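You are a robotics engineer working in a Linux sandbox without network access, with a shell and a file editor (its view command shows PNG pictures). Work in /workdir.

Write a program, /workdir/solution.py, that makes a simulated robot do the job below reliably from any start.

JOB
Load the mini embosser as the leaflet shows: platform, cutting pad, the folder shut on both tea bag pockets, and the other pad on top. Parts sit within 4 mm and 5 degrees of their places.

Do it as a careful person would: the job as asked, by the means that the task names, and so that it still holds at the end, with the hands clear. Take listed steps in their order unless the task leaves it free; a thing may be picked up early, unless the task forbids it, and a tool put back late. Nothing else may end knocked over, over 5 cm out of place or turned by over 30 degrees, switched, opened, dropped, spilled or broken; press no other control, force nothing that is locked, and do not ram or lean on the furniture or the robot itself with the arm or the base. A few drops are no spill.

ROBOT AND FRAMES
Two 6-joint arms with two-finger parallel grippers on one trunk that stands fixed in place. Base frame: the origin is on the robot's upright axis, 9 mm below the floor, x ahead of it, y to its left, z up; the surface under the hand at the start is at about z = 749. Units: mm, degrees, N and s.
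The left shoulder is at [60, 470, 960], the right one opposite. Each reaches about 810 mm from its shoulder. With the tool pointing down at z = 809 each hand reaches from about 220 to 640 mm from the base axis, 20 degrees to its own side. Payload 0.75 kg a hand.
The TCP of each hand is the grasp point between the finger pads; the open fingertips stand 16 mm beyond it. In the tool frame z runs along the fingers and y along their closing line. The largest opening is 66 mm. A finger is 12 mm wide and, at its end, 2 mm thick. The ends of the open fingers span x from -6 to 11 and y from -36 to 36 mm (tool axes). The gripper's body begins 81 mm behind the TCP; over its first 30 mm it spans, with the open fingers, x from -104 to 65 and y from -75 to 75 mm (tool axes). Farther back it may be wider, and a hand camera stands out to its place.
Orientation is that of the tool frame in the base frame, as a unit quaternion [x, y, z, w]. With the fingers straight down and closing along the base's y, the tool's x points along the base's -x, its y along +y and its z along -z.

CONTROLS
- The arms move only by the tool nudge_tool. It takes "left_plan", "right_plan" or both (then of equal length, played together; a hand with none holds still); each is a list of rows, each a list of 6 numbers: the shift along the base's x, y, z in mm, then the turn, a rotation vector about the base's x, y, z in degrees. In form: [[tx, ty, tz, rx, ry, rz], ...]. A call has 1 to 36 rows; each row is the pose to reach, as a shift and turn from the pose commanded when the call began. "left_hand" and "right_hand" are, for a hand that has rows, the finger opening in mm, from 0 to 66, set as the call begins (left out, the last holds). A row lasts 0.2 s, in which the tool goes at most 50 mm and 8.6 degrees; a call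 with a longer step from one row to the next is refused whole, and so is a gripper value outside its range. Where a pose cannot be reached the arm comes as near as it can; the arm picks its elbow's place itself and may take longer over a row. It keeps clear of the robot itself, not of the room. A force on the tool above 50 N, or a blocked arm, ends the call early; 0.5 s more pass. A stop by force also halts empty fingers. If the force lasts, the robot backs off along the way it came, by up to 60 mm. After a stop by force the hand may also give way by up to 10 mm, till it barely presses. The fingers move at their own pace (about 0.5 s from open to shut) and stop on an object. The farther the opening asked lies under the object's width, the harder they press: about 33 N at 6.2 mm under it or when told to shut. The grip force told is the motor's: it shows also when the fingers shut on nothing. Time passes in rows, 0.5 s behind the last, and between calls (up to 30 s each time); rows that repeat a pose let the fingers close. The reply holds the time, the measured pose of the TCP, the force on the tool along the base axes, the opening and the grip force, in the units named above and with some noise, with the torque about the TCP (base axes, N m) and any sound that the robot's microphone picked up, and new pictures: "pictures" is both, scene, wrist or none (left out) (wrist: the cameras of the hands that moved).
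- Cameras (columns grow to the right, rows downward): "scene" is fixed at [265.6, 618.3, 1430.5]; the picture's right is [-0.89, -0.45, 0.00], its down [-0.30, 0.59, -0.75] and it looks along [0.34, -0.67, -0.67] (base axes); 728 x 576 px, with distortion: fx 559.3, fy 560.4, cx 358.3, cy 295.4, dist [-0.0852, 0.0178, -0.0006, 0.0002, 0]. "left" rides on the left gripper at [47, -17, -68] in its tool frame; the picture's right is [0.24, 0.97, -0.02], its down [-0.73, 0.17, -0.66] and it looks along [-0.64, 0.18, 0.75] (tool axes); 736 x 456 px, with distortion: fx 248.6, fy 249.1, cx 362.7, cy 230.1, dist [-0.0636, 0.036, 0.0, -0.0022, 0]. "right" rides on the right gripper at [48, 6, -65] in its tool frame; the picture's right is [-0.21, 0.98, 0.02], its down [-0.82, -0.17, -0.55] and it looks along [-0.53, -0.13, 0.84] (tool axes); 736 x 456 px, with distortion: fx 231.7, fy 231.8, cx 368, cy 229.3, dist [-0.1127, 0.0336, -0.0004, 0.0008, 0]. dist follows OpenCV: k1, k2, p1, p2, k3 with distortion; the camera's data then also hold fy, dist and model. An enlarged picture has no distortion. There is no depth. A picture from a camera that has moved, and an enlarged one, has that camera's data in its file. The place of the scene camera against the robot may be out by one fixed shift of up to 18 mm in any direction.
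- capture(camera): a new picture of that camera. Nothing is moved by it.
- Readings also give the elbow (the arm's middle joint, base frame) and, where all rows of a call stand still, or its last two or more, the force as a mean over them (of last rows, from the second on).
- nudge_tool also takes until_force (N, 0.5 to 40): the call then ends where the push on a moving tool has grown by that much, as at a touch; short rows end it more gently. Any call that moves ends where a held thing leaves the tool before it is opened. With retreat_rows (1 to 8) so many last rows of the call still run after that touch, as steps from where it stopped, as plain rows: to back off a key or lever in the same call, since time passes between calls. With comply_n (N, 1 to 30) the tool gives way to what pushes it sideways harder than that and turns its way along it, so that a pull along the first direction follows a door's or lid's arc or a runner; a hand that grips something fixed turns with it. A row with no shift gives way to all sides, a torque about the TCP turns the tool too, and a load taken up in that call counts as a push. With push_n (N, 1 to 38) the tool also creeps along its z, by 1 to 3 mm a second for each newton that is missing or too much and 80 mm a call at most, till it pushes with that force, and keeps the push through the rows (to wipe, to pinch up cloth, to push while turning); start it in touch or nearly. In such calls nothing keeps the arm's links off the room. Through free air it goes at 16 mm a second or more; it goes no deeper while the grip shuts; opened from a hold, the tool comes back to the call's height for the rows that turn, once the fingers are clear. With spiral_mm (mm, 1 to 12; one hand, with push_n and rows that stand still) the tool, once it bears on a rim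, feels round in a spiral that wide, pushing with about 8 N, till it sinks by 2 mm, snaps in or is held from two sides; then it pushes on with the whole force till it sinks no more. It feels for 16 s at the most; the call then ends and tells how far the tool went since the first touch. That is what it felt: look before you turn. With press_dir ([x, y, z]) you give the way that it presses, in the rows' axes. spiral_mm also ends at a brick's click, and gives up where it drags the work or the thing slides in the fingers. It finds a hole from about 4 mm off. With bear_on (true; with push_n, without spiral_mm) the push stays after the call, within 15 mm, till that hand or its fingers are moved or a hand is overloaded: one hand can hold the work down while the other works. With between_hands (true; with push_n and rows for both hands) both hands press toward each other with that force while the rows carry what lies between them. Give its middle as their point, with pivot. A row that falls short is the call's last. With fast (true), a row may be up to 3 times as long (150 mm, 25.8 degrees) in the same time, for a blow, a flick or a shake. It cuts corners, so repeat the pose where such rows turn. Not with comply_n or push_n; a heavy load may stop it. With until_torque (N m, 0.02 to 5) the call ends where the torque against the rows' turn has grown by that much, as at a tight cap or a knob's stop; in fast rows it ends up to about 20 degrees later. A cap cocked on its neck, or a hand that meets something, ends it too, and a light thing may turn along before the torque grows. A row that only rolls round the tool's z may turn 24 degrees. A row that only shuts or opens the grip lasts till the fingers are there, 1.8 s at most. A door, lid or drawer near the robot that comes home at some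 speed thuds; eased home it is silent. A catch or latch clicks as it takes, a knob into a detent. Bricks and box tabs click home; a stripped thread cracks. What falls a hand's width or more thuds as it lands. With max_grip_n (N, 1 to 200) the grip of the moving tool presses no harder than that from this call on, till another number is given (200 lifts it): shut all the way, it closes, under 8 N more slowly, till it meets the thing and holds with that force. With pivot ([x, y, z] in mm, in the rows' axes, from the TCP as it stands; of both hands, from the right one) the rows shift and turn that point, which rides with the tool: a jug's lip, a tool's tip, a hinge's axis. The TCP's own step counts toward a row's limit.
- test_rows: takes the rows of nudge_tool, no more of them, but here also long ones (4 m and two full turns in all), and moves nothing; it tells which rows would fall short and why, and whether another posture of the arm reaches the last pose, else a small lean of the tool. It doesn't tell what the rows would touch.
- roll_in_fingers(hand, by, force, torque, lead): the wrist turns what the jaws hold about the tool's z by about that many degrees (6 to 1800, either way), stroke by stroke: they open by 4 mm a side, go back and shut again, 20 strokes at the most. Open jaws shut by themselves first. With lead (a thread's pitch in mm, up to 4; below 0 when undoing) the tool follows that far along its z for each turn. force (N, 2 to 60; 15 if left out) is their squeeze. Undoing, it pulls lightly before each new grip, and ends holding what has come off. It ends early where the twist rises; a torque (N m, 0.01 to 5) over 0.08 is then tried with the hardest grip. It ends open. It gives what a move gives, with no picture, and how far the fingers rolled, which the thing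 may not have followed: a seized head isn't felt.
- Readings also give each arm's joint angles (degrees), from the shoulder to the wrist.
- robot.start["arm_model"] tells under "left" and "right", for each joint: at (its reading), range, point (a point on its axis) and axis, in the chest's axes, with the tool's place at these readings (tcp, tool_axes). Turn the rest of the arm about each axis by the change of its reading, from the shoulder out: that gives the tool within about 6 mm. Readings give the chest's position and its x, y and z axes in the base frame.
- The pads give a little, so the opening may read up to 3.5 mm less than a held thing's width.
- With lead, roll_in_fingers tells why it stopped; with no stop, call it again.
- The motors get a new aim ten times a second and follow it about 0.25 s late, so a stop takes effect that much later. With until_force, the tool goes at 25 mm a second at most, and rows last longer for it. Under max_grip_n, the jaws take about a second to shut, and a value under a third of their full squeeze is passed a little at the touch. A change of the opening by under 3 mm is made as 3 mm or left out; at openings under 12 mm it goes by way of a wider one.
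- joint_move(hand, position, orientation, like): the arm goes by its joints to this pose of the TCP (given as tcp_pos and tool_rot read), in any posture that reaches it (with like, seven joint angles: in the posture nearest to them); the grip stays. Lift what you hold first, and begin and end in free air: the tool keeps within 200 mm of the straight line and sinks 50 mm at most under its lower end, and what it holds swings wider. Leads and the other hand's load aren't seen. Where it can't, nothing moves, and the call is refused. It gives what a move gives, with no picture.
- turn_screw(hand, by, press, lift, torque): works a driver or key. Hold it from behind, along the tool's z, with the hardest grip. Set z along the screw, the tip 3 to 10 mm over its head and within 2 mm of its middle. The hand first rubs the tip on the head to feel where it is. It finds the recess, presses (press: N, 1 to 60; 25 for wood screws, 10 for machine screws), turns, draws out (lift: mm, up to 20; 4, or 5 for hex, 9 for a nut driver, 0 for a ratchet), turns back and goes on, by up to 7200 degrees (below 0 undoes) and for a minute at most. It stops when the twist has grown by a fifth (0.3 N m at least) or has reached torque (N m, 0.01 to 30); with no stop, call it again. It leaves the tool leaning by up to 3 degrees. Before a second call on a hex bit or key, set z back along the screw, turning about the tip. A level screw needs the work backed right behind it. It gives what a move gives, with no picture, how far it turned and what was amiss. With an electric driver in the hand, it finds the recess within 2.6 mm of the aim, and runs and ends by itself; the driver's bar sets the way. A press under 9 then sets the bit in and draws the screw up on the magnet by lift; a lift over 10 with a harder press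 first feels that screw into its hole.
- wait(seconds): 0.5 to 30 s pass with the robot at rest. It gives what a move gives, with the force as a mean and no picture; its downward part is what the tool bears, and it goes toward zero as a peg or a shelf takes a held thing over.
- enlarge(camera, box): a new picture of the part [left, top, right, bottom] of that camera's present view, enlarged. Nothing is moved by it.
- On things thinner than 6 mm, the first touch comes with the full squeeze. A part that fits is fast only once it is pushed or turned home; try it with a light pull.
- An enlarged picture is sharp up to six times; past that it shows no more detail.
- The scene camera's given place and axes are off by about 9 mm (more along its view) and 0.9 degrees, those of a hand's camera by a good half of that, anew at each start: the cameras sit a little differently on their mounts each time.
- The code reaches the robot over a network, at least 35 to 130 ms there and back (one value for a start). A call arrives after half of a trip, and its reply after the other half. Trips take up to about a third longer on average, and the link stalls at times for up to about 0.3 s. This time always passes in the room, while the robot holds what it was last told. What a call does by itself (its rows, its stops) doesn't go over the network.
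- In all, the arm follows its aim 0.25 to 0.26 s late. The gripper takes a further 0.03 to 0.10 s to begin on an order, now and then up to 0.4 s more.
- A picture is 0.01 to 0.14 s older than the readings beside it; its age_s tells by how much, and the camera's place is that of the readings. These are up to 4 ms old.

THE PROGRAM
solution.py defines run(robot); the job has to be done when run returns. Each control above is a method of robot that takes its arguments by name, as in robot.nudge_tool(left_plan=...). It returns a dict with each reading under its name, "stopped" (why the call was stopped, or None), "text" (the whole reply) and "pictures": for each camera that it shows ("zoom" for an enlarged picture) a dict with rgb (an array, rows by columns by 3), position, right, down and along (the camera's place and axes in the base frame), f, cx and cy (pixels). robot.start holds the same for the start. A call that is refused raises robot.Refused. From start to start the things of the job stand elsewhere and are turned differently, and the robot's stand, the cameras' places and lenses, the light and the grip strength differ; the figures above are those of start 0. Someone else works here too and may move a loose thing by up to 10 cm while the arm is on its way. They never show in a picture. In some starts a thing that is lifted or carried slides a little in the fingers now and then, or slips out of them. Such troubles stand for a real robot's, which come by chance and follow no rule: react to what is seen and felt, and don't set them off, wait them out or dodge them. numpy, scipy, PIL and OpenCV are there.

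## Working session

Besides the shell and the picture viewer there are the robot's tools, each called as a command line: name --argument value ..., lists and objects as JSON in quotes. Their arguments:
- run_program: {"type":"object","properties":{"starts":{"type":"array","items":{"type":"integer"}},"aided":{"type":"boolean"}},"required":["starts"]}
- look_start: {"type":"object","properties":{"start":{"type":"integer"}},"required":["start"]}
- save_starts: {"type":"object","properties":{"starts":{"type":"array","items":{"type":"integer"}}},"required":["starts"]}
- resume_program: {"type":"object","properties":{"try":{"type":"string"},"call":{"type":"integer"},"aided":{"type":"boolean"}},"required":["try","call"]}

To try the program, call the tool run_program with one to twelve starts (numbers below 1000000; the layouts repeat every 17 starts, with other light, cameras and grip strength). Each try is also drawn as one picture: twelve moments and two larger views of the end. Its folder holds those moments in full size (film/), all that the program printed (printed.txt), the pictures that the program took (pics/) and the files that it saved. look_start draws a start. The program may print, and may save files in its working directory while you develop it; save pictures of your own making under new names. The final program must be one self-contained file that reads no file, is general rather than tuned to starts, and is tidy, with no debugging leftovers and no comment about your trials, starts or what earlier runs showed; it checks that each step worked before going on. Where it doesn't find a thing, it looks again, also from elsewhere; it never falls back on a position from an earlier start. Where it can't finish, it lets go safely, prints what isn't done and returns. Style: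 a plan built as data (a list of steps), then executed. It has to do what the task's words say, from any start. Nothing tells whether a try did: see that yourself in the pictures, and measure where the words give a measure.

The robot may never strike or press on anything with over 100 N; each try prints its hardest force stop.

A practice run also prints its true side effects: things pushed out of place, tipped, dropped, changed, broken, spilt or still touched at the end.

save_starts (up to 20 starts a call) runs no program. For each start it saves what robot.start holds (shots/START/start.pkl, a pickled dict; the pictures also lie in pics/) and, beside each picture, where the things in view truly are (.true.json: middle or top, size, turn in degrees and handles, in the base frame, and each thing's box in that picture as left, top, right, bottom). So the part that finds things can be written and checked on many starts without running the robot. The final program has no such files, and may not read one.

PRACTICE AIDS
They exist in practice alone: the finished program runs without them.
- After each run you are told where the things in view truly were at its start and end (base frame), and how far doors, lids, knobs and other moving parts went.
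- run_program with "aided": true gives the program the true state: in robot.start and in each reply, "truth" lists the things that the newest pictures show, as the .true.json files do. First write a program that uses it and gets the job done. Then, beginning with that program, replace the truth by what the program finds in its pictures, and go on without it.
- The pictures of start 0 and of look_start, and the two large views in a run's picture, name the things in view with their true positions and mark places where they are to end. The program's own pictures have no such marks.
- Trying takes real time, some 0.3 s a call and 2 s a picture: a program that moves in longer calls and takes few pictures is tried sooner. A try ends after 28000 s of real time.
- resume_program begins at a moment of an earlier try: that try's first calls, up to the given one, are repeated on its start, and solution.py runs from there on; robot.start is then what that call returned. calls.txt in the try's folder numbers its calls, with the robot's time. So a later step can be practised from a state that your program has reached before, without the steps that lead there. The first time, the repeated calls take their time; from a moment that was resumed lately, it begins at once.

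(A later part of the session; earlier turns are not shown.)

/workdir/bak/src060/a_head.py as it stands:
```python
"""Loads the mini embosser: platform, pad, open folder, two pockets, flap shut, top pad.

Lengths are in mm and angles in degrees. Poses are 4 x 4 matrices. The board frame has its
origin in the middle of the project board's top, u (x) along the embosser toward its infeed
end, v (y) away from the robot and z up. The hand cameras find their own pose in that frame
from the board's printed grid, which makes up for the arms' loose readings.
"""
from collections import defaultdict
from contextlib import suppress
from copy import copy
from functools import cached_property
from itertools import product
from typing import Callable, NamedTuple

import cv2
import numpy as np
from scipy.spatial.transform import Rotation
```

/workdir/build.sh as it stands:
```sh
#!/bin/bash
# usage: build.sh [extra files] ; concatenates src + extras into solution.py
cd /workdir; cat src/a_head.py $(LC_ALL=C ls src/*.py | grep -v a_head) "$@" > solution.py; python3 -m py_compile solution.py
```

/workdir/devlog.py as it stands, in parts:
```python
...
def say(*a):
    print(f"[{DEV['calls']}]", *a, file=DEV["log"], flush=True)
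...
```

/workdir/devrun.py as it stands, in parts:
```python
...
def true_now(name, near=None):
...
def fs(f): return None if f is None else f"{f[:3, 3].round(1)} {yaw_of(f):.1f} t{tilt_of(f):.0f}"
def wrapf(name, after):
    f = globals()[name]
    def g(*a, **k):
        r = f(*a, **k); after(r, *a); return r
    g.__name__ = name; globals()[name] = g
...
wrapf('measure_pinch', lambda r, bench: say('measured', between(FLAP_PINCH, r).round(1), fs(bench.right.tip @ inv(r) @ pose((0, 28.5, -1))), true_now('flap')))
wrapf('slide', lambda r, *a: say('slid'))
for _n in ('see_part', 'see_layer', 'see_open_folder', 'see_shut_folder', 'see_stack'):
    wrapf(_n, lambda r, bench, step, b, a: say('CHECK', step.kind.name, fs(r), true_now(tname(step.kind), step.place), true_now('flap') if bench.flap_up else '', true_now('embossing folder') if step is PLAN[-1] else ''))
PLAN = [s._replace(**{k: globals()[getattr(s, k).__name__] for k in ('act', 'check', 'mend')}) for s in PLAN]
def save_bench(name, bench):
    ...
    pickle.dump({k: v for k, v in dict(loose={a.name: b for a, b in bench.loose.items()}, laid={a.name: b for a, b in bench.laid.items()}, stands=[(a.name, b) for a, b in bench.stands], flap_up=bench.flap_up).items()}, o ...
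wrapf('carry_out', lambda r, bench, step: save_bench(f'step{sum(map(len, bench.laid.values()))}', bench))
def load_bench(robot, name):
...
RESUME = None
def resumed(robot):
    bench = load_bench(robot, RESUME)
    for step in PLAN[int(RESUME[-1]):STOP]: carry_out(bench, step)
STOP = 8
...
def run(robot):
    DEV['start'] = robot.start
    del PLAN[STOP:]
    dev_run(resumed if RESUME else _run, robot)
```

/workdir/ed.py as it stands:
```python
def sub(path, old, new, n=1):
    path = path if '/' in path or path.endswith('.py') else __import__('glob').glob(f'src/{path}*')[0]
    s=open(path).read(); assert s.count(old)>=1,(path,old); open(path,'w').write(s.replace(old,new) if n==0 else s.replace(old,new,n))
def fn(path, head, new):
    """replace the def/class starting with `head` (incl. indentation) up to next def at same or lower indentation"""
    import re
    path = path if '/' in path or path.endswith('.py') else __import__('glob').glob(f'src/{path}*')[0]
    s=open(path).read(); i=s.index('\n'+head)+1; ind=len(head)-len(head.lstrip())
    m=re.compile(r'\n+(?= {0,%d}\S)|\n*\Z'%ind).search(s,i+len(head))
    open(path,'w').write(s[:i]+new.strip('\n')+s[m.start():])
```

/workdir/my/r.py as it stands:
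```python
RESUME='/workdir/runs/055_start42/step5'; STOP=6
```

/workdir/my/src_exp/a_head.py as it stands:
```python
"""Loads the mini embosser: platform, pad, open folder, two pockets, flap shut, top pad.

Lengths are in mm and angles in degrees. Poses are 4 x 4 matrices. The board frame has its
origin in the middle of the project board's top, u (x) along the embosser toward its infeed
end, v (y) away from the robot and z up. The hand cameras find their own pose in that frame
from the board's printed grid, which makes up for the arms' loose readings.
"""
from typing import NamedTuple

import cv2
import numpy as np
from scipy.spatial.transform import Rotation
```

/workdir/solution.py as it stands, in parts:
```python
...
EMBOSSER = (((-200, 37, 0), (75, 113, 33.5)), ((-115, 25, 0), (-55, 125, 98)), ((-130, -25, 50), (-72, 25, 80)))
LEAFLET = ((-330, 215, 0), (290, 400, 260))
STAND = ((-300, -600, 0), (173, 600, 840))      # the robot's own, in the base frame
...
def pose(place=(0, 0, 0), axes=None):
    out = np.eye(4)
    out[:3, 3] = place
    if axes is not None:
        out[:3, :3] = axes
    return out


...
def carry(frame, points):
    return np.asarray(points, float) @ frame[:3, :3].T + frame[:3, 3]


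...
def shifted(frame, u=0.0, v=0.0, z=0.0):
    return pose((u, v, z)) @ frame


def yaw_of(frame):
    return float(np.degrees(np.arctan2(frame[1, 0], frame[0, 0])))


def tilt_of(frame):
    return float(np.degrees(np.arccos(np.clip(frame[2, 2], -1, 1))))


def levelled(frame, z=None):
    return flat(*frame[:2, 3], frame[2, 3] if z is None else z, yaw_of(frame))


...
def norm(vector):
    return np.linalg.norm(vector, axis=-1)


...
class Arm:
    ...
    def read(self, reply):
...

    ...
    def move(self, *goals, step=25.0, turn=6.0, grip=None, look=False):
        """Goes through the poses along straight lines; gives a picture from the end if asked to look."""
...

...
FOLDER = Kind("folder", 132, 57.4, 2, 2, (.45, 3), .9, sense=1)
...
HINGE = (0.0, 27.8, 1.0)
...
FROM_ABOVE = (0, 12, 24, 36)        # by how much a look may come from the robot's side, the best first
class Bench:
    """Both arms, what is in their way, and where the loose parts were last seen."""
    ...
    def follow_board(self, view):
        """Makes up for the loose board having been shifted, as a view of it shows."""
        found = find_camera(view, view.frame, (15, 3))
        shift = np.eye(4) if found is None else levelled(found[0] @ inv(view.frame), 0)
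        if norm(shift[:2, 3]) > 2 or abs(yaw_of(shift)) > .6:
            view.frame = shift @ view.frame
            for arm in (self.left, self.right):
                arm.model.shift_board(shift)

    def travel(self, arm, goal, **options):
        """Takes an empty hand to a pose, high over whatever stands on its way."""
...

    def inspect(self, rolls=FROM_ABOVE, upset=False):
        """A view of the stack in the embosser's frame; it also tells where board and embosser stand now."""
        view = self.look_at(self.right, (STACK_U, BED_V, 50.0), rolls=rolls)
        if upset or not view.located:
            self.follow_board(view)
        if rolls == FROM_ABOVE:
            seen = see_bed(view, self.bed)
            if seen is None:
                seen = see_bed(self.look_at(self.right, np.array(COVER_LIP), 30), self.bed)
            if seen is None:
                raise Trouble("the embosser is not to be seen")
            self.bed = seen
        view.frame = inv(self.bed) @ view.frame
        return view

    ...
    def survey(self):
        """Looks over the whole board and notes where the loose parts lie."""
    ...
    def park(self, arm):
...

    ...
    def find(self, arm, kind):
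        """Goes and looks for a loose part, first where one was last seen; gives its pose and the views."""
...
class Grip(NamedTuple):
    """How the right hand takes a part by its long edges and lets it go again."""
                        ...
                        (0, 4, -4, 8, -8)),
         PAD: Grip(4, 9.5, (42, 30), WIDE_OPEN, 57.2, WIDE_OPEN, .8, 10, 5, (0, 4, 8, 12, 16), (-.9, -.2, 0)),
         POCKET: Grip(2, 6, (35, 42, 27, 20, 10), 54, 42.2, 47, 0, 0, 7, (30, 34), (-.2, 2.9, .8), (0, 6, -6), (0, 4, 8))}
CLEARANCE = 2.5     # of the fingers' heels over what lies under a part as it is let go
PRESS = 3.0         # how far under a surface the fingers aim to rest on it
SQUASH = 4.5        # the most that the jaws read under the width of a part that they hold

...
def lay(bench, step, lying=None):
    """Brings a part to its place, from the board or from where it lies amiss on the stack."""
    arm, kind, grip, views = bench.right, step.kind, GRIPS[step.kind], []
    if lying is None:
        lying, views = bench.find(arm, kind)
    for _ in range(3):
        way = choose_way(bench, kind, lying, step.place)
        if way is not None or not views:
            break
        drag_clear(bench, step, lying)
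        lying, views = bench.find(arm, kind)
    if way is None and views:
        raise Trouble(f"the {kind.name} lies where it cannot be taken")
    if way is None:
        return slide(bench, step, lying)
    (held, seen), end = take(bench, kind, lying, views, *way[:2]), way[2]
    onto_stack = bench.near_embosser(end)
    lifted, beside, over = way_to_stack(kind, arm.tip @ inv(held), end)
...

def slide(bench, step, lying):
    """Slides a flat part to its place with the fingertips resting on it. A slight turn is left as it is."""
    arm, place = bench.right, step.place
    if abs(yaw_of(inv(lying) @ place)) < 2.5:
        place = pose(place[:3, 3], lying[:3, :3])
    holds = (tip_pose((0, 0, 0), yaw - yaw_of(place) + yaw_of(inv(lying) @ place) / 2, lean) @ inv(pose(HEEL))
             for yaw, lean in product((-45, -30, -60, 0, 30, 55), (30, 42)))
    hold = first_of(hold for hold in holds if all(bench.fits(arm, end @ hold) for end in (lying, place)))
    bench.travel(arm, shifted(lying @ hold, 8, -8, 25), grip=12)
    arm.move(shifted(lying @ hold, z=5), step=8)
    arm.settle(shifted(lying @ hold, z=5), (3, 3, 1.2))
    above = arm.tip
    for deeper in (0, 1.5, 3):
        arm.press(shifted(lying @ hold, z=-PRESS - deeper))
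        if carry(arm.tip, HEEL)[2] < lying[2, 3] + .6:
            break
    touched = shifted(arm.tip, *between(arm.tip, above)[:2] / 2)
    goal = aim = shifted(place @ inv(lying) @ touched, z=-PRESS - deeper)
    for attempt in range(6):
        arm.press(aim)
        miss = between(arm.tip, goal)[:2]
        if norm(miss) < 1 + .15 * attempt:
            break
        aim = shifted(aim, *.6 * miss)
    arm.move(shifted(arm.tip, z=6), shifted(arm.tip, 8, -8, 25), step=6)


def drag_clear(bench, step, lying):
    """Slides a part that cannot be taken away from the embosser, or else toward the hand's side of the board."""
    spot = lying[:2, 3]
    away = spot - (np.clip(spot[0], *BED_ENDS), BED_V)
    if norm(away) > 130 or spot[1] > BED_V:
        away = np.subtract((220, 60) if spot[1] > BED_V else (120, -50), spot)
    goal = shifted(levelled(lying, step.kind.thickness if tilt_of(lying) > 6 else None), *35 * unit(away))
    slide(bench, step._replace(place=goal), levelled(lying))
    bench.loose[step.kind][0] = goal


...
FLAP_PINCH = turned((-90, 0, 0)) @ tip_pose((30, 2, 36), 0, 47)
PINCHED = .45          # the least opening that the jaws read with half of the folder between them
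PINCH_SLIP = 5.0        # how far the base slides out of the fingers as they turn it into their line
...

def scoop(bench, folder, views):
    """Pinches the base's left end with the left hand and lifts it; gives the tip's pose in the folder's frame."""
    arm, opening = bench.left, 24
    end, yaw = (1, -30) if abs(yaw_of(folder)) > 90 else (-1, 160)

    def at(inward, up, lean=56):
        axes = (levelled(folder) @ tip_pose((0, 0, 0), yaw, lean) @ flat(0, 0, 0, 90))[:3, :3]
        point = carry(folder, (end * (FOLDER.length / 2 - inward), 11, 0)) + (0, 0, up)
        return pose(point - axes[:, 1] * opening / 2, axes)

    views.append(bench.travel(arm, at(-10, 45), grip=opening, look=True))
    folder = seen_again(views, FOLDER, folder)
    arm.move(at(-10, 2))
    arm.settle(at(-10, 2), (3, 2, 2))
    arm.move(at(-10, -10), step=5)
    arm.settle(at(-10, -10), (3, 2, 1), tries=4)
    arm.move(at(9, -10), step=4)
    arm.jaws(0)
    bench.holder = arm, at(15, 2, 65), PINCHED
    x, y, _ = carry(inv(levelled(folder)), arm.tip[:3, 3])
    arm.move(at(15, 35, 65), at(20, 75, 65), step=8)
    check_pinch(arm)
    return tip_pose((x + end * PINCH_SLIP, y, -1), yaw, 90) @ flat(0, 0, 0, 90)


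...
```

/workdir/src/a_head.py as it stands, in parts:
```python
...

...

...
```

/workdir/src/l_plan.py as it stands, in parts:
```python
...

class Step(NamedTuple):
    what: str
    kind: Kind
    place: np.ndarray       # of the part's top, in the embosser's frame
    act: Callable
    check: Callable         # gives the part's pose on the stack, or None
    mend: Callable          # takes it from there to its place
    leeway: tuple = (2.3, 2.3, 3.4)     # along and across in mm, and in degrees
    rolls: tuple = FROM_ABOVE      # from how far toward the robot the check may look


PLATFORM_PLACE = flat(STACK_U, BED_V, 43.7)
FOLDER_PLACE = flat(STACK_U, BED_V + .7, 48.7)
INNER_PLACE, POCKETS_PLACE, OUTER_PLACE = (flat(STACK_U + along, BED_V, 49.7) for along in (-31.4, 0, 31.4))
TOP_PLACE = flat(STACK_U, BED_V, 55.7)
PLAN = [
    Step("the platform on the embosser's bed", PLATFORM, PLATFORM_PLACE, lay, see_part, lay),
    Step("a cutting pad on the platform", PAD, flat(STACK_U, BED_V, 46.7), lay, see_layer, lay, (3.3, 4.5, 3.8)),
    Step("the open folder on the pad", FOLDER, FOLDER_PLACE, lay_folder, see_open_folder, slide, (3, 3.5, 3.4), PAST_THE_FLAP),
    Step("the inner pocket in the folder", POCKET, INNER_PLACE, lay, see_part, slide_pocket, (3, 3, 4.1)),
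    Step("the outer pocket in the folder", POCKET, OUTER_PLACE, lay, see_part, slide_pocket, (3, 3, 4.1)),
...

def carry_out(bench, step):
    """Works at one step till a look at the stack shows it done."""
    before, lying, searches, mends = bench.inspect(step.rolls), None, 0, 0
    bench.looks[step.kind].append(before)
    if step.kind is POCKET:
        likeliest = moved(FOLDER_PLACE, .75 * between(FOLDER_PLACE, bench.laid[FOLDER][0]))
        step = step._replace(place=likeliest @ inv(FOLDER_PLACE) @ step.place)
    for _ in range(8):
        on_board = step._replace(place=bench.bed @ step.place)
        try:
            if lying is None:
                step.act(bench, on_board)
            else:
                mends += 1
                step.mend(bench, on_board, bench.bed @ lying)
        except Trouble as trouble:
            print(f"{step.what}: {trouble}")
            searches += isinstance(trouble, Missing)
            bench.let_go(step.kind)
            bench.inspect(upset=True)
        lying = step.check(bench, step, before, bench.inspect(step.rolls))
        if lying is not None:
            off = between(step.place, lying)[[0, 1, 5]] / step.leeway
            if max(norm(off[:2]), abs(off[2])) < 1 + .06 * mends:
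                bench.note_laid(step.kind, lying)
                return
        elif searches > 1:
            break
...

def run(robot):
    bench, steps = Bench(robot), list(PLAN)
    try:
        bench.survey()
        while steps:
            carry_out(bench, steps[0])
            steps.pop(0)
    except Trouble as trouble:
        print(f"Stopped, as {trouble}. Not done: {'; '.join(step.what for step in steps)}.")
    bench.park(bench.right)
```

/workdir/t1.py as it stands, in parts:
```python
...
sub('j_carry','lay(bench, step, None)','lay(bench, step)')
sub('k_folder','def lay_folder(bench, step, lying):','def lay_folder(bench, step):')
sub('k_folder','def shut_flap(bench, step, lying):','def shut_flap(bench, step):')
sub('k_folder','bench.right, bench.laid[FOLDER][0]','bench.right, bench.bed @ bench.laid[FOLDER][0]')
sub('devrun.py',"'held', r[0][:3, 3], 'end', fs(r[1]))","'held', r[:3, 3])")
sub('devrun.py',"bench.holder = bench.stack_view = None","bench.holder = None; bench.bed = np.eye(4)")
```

```bash
cd /workdir && python3 - <<'E'
from ed import *
sub('i_bench','if norm(shift[:2, 3]) > 2 or abs(yaw_of(shift)) > .6:','if norm(shift[:2, 3]) > .9 or abs(yaw_of(shift)) > .4:')
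sub('i_bench','def inspect(self, rolls=FROM_ABOVE, upset=False):','def inspect(self, rolls=FROM_ABOVE):')
sub('i_bench','''        if upset or not view.located:
            self.follow_board(view)
''','''        self.follow_board(view)
''')
sub('l_plan','bench.inspect(upset=True)','bench.inspect()')
sub('j_carry','PAD: Grip(4, 9.5,','PAD: Grip(4, 11,')
sub('j_carry','(-.2, 2.9, .8)','(-.2, 2.8, .3)')
sub('l_plan','(3, 3, 4.1)','(3, 3, 3.7)',0)
sub('l_plan','for _ in range(8):','for _ in range(10):')
# slide takes the arm
sub('j_carry','''def slide(bench, step, lying):
    """Slides a flat part to its place with the fingertips resting on it. A slight turn is left as it is."""
    arm, place = bench.right, step.place
''','''def drag(bench, arm, lying, place):
    """Slides a flat part to a place with the fingertips resting on it. A slight turn is left as it is."""
    yaws = (-45, -30, -60, 0, 30, 55) if arm is bench.right else (180, 150, 210, 120)
''')
sub('j_carry','product((-45, -30, -60, 0, 30, 55), (30, 42)))','product(yaws, (30, 42)))')
sub('j_carry','bench.travel(arm, shifted(lying @ hold, 8, -8, 25), grip=12)','bench.travel(arm, shifted(lying @ hold @ BACK_OFF, z=5), grip=12)')
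sub('j_carry','''    arm.move(shifted(arm.tip, z=6), shifted(arm.tip, 8, -8, 25), step=6)
''','''    arm.move(shifted(arm.tip, z=6), shifted(arm.tip @ BACK_OFF, z=5), step=6)


def slide(bench, step, lying):
    drag(bench, bench.right, lying, step.place)
''')
sub('j_carry','''SQUASH = 4.5 ''','''BACK_OFF = pose((0, 0, -23))
SQUASH = 4.5 ''')
sub('j_carry','slide(bench, step._replace(place=goal), levelled(lying))','drag(bench, bench.right, levelled(lying), goal)')
sub('j_carry','def drag_clear(bench, step, lying):','def drag_clear(bench, kind, lying):')
sub('j_carry','levelled(lying, step.kind.thickness if','levelled(lying, kind.thickness if')
sub('j_carry','''    bench.loose[step.kind][0] = goal''','''    bench.loose[kind][0] = goal''')
sub('j_carry','drag_clear(bench, step, lying)','drag_clear(bench, kind, lying)')
sub('a2_const','''LEAFLET =''','''STICK_CORNER = (-284.0, -146.0)     # the near left corner of the sticks that bear the folder
LEAFLET =''')
sub('k_folder','''def scoop(bench, folder, views):''','''def steady_folder(bench):
    """Draws the folder well onto its sticks if it teeters on their ends, and leaves its left end standing out."""
    for _ in range(3):
        folder, _ = bench.find(bench.left, FOLDER)
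        hinge = carry(folder, HINGE)[1] - STICK_CORNER[1]
        overhang = STICK_CORNER[0] - min(carry(folder, (end * FOLDER.length / 2, PINCH_Y, 0))[0] for end in (-1, 1))
        if (hinge > 20 and overhang > 17) or tilt_of(folder) > 8 or folder[2, 3] < 8:
            break
        drag(bench, bench.left, levelled(folder), shifted(levelled(folder), min(overhang - 21, 0), max(35 - hinge, 0)))
    bench.park(bench.left)


def scoop(bench, folder, views):''')
sub('k_folder','(end * (FOLDER.length / 2 - inward), 11, 0)','(end * (FOLDER.length / 2 - inward), PINCH_Y, 0)')
sub('k_folder','''PINCHED = ''','''PINCH_Y = 11.0          # how far toward the hinge the left hand takes the base
PINCHED = ''')
sub('l_plan','''class Step(NamedTuple):
''','''class Chore(NamedTuple):
    """A step that gets the bench ready."""
    what: str
    carry_out: Callable


class Step(NamedTuple):
    """A step that builds up the stack."""
''')
s=open('src/l_plan.py').read()
i=s.index('def carry_out(bench, step):');j=s.index('def run(robot):')
body=s[i:j].replace('def carry_out(bench, step):','def work_at(bench, step):')
s=s[:i]+s[j:]
s=s.replace('class Chore(NamedTuple):',body+'class Chore(NamedTuple):')
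s=s.replace('''the check may look
''','''the check may look

    def carry_out(self, bench):
        work_at(bench, self)
''')
s=s.replace('''PLAN = [
''','''PLAN = [
    Chore("a look round the board", Bench.survey),
    Chore("the folder made safe from tipping", steady_folder),
''')
s=s.replace('''        bench.survey()
        while steps:
            carry_out(bench, steps[0])
''','''        while steps:
            steps[0].carry_out(bench)
''')
open('src/l_plan.py','w').write(s)
sub('devrun.py',"wrapf('slide', lambda r, *a: say('slid'))","wrapf('drag', lambda r, bench, arm, a, b: say('slid', *([] if arm is bench.right else [fs(a), fs(b), true_now('embossing folder')])))")
sub('devrun.py',"for k in ('act', 'check', 'mend')}) for s in PLAN]","for k in ('act', 'check', 'mend')}) if isinstance(s, Step) else s for s in PLAN]")
sub('devrun.py',"wrapf('carry_out'","wrapf('work_at'")
sub('devrun.py',"PLAN[int(RESUME[-1]):STOP]: carry_out(bench, step)","PLAN[2 + int(RESUME[-1]):]: step.carry_out(bench)")
sub('devrun.py',"del PLAN[STOP:]","del PLAN[2 + STOP:]")
E
echo "STOP = 0" > my/r.py; ./build.sh devlog.py devrun.py my/r.py; python3 -c "import solution"; python3 -m pyflakes solution.py 2>&1 | head
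```

```text
python3.13: No module named pyflakes
```

run_program --starts '[65,31,32,59,53]' --aided true

```text
start 65: the program ran to its end; ended at 118 s after 30 calls; force stops 0; side effects: none; picture: runs/063_start65/film.png
truly, at the start (base frame, mm): mini platform middle [557.0, -350.0, 751.0], turned 80.0 degrees; mini cutting pad middle [452.0, -316.0, 756.0], turned -97.0 degrees; mini embossing folder middle [378.0, 143.0, 757.0], turned 99.0 degrees; small tea bag pocket middle [370.0, -11.0, 755.0], turned -91.0 degrees; small tea bag pocket middle [358.0, -126.0, 755.0], turned -99.0 degrees; mini cutting pad middle [350.0, -306.0, 756.0], turned -95.0 degrees; mini folder flap middle [322.0, 134.0, 757.0], turned to 180.0 degrees (shut 0.0, open 180.0); mini crank middle [535.0, -11.0, 810.0], turned to -0.0 degrees (shut 0.0, open 360.0); mini embosser middle [553.0, -43.0, 793.0], turned -96.0 degrees; grey project board middle [472.0, -97.0, 744.0], turned -96.0 degrees; mini roller middle [555.0, -20.0, 763.0], turned to -0.0 degrees (shut 0.0, open 360.0); leaflet middle [757.0, -172.0, 865.0], turned -98.0 degrees
truly, at the end (base frame, mm): mini platform middle [557.0, -350.0, 751.0], turned 80.0 degrees; mini cutting pad middle [452.0, -316.0, 756.0], turned -97.0 degrees; mini embossing folder middle [411.0, 153.0, 757.0], turned 100.0 degrees; small tea bag pocket middle [374.0, -11.0, 755.0], turned -88.0 degrees; small tea bag pocket middle [358.0, -126.0, 755.0], turned -99.0 degrees; mini cutting pad middle [350.0, -306.0, 756.0], turned -95.0 degrees; mini folder flap middle [355.0, 144.0, 757.0], turned to 180.0 degrees (shut 0.0, open 180.0); grey project board middle [472.0, -97.0, 744.0], turned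 -96.0 degrees; mini crank middle [535.0, -11.0, 810.0], turned to -0.1 degrees (shut 0.0, open 360.0); mini embosser middle [553.0, -43.0, 793.0], turned -96.0 degrees; mini roller middle [555.0, -20.0, 763.0], turned to -0.1 degrees (shut 0.0, open 360.0); leaflet middle [757.0, -172.0, 865.0], turned -98.0 degrees
truly, parts that move: mini folder flap turns from 0 (shut) to 180 (open) degrees: 180 at the start, 180 to 180 on the way, 180 at the end; mini crank turns from 0 (shut) to 360 (open) degrees: -0 at the start, -0.1 to -0 on the way, -0.1 at the end; mini roller turns from 0 (shut) to 360 (open) degrees: -0 at the start, -0.1 to -0 on the way, -0.1 at the end

start 31: the program ran to its end; ended at 131 s after 36 calls; force stops 0; side effects: none; picture: runs/063_start31/film.png
truly, at the start (base frame, mm): mini platform middle [557.0, -350.0, 751.0], turned 80.0 degrees; mini cutting pad middle [452.0, -316.0, 756.0], turned -97.0 degrees; mini embossing folder middle [378.0, 143.0, 757.0], turned 99.0 degrees; small tea bag pocket middle [370.0, -11.0, 755.0], turned -91.0 degrees; small tea bag pocket middle [358.0, -126.0, 755.0], turned -99.0 degrees; mini cutting pad middle [350.0, -306.0, 756.0], turned -95.0 degrees; mini folder flap middle [322.0, 134.0, 757.0], turned to 180.0 degrees (shut 0.0, open 180.0); mini crank middle [535.0, -11.0, 810.0], turned to -0.0 degrees (shut 0.0, open 360.0); grey project board middle [472.0, -97.0, 744.0], turned -96.0 degrees; mini embosser middle [553.0, -43.0, 793.0], turned -96.0 degrees; mini roller middle [555.0, -20.0, 763.0], turned to -0.0 degrees (shut 0.0, open 360.0); leaflet middle [757.0, -172.0, 865.0], turned -98.0 degrees
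truly, at the end (base frame, mm): mini platform middle [557.0, -350.0, 751.0], turned 80.0 degrees; mini cutting pad middle [452.0, -316.0, 756.0], turned -97.0 degrees; mini embossing folder middle [410.0, 154.0, 757.0], turned 101.0 degrees; small tea bag pocket middle [370.0, -11.0, 755.0], turned -91.0 degrees; small tea bag pocket middle [358.0, -126.0, 755.0], turned -99.0 degrees; mini cutting pad middle [350.0, -306.0, 756.0], turned -95.0 degrees; mini folder flap middle [354.0, 143.0, 757.0], turned to 180.0 degrees (shut 0.0, open 180.0); grey project board middle [472.0, -97.0, 744.0], turned -96.0 degrees; mini crank middle [535.0, -11.0, 810.0], turned to -0.1 degrees (shut 0.0, open 360.0); mini embosser middle [553.0, -43.0, 793.0], turned -96.0 degrees; mini roller middle [555.0, -20.0, 763.0], turned to -0.1 degrees (shut 0.0, open 360.0); leaflet middle [757.0, -172.0, 865.0], turned -98.0 degrees
truly, parts that move: mini folder flap turns from 0 (shut) to 180 (open) degrees: 180 at the start, 180 to 180 on the way, 180 at the end; mini crank turns from 0 (shut) to 360 (open) degrees: -0 at the start, -0.1 to -0 on the way, -0.1 at the end; mini roller turns from 0 (shut) to 360 (open) degrees: -0 at the start, -0.1 to -0 on the way, -0.1 at the end

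start 32: the program ran to its end; ended at 132 s after 39 calls; force stops 0; side effects: none; picture: runs/063_start32/film.png
truly, at the start (base frame, mm): mini platform middle [622.0, -311.0, 757.0], turned -168.0 degrees; mini cutting pad middle [475.0, -256.0, 762.0], turned -90.0 degrees; mini embossing folder middle [347.0, 195.0, 763.0], turned 106.0 degrees; small tea bag pocket middle [358.0, 37.0, 761.0], turned -84.0 degrees; small tea bag pocket middle [360.0, -78.0, 761.0], turned -92.0 degrees; mini cutting pad middle [372.0, -258.0, 762.0], turned -88.0 degrees; mini folder flap middle [293.0, 179.0, 763.0], turned to 180.0 degrees (shut 0.0, open 180.0); grey project board middle [469.0, -36.0, 750.0], turned -89.0 degrees; mini crank middle [522.0, 56.0, 816.0], turned to -0.0 degrees (shut 0.0, open 360.0); mini embosser middle [543.0, 27.0, 799.0], turned -89.0 degrees; mini roller middle [543.0, 50.0, 769.0], turned to -0.0 degrees (shut 0.0, open 360.0)
truly, at the end (base frame, mm): mini platform middle [622.0, -311.0, 757.0], turned -168.0 degrees; mini cutting pad middle [475.0, -256.0, 762.0], turned -90.0 degrees; mini embossing folder middle [379.0, 204.0, 763.0], turned 106.0 degrees; small tea bag pocket middle [358.0, 37.0, 761.0], turned -84.0 degrees; small tea bag pocket middle [360.0, -78.0, 761.0], turned -92.0 degrees; mini cutting pad middle [372.0, -257.0, 762.0], turned -88.0 degrees; mini folder flap middle [325.0, 189.0, 763.0], turned to 180.0 degrees (shut 0.0, open 180.0); grey project board middle [469.0, -36.0, 750.0], turned -89.0 degrees; mini crank middle [522.0, 56.0, 816.0], turned to -0.1 degrees (shut 0.0, open 360.0); mini embosser middle [543.0, 27.0, 799.0], turned -89.0 degrees; leaflet middle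 [773.0, -14.0, 871.0], turned -80.0 degrees
truly, parts that move: mini folder flap turns from 0 (shut) to 180 (open) degrees: 180 at the start, 180 to 180 on the way, 180 at the end; mini crank turns from 0 (shut) to 360 (open) degrees: -0 at the start, -0.1 to -0 on the way, -0.1 at the end; mini roller turns from 0 (shut) to 360 (open) degrees: -0 at the start, -0 to -0 on the way, -0 at the end

start 59: the program ran to its end; ended at 116 s after 31 calls; force stops 0; side effects: none; picture: runs/063_start59/film.png
truly, at the start (base frame, mm): mini platform middle [656.0, -372.0, 762.0], turned -68.0 degrees; mini cutting pad middle [506.0, -302.0, 767.0], turned -89.0 degrees; mini embossing folder middle [368.0, 149.0, 769.0], turned -102.0 degrees; small tea bag pocket middle [383.0, -11.0, 766.0], turned -83.0 degrees; small tea bag pocket middle [387.0, -126.0, 766.0], turned -91.0 degrees; mini cutting pad middle [403.0, -306.0, 767.0], turned -87.0 degrees; mini folder flap middle [424.0, 137.0, 769.0], turned to 180.0 degrees (shut 0.0, open 180.0); mini crank middle [546.0, 11.0, 822.0], turned to -0.0 degrees (shut 0.0, open 360.0); grey project board middle [495.0, -82.0, 756.0], turned -88.0 degrees; mini embosser middle [568.0, -18.0, 805.0], turned -88.0 degrees
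truly, at the end (base frame, mm): mini platform middle [656.0, -372.0, 762.0], turned -68.0 degrees; mini cutting pad middle [506.0, -302.0, 767.0], turned -89.0 degrees; mini embossing folder middle [369.0, 157.0, 769.0], turned -102.0 degrees; small tea bag pocket middle [383.0, -11.0, 766.0], turned -83.0 degrees; small tea bag pocket middle [387.0, -126.0, 766.0], turned -91.0 degrees; mini cutting pad middle [403.0, -306.0, 767.0], turned -87.0 degrees; mini folder flap middle [425.0, 145.0, 769.0], turned to 180.0 degrees (shut 0.0, open 180.0); grey project board middle [495.0, -82.0, 756.0], turned -88.0 degrees; mini crank middle [546.0, 11.0, 822.0], turned to -0.0 degrees (shut 0.0, open 360.0); mini embosser middle [568.0, -18.0, 805.0], turned -88.0 degrees; mini roller middle [567.0, 5.0, 775.0], turned to -0.0 degrees (shut 0.0, open 360.0); leaflet middle [809.0, -63.0, 876.0], turned -84.0 degrees
truly, parts that move: mini folder flap turns from 0 (shut) to 180 (open) degrees: 180 at the start, 180 to 180 on the way, 180 at the end; mini crank turns from 0 (shut) to 360 (open) degrees: -0 at the start, -0 to -0 on the way, -0 at the end; mini roller turns from 0 (shut) to 360 (open) degrees: -0 at the start, -0 to -0 on the way, -0 at the end

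start 53: the program ran to its end; ended at 116 s after 29 calls; force stops 0; side effects: none; picture: runs/063_start53/film.png
truly, at the start (base frame, mm): mini platform middle [612.0, -231.0, 758.0], turned 86.0 degrees; mini cutting pad middle [499.0, -276.0, 763.0], turned -84.0 degrees; mini embossing folder middle [332.0, 167.0, 764.0], turned 94.0 degrees; small tea bag pocket middle [353.0, 5.0, 762.0], turned -78.0 degrees; small tea bag pocket middle [366.0, -110.0, 762.0], turned -86.0 degrees; mini cutting pad middle [397.0, -287.0, 763.0], turned -82.0 degrees; mini folder flap middle [275.0, 163.0, 764.0], turned to 180.0 degrees (shut 0.0, open 180.0); mini crank middle [514.0, 40.0, 818.0], turned to -0.0 degrees (shut 0.0, open 360.0); grey project board middle [471.0, -57.0, 751.0], turned -83.0 degrees; mini embosser middle [538.0, 13.0, 800.0], turned -83.0 degrees; mini roller middle [536.0, 36.0, 771.0], turned to -0.0 degrees (shut 0.0, open 360.0)
truly, at the end (base frame, mm): mini platform middle [612.0, -231.0, 758.0], turned 86.0 degrees; mini cutting pad middle [499.0, -276.0, 763.0], turned -84.0 degrees; mini embossing folder middle [354.0, 170.0, 764.0], turned 94.0 degrees; small tea bag pocket middle [353.0, 5.0, 762.0], turned -78.0 degrees; small tea bag pocket middle [368.0, -92.0, 762.0], turned -99.0 degrees; mini cutting pad middle [397.0, -287.0, 763.0], turned -82.0 degrees; mini folder flap middle [297.0, 165.0, 764.0], turned to 180.0 degrees (shut 0.0, open 180.0); grey project board middle [471.0, -57.0, 751.0], turned -83.0 degrees; mini crank middle [514.0, 40.0, 818.0], turned to -0.0 degrees (shut 0.0, open 360.0); mini embosser middle [538.0, 13.0, 800.0], turned -83.0 degrees; mini roller middle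 [536.0, 36.0, 771.0], turned to -0.0 degrees (shut 0.0, open 360.0); leaflet middle [745.0, -4.0, 872.0], turned -81.0 degrees
truly, parts that move: mini folder flap turns from 0 (shut) to 180 (open) degrees: 180 at the start, 180 to 180 on the way, 180 at the end; mini crank turns from 0 (shut) to 360 (open) degrees: -0 at the start, -0 to -0 on the way, -0 at the end; mini roller turns from 0 (shut) to 360 (open) degrees: -0 at the start, -0 to -0 on the way, -0 at the end
```

```bash
cd /workdir && tail -n 6 runs/063*/dev.txt | cut -c1-170
```

```text
==> runs/063_start31/dev.txt <==
[26] slid [-229.3 -118.3   14.7] -165.0 t0 [-244.1  -84.1   14.7] -165.0 t0 TRUE[-236. -102.   13.] -164.0 t0 
[33] slid [-236.1 -101.3   14.4] -164.3 t0 [-244.4  -84.2   14.4] -164.3 t0 TRUE[-243.  -88.   13.] -163.0 t0 
[36] cpu 26.615607252

==> runs/063_start32/dev.txt <==
[27] slid [-232.5 -119.1   14.6] -164.8 t0 [-244.2  -84.2   14.6] -164.8 t0 TRUE[-240.  -97.   13.] -165.0 t0 
[36] slid [-239.4  -98.    14.8] -164.8 t0 [-244.2  -84.2   14.8] -164.8 t0 TRUE[-242.  -86.   13.] -165.0 t0 
[39] cpu 25.953040847

==> runs/063_start53/dev.txt <==
[26] slid [-238.8 -113.3   14.5] 177.6 t0 [-238.8  -83.2   14.5] 177.6 t0 TRUE[-240.  -88.   13.] 177.0 t0 
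[29] cpu 25.180728896

==> runs/063_start59/dev.txt <==
[28] slid [-235.5 -118.1   14.4] -13.6 t0 [-243.5 -118.1   14.4] -13.6 t0 TRUE[-243. -118.   13.] -14.0 t0 
[31] cpu 24.055362086

==> runs/063_start65/dev.txt <==
[27] slid [-229.3 -118.    14.6] -165.1 t0 [-244.1  -84.1   14.6] -165.1 t0 TRUE[-242.  -87.   13.] -164.0 t0 
[30] cpu 25.476930433
```

```bash
cd /workdir && ./build.sh devlog.py devrun.py && python3 -c "import solution" && echo ok; cp -r src bak/src064
```

```text
ok
```

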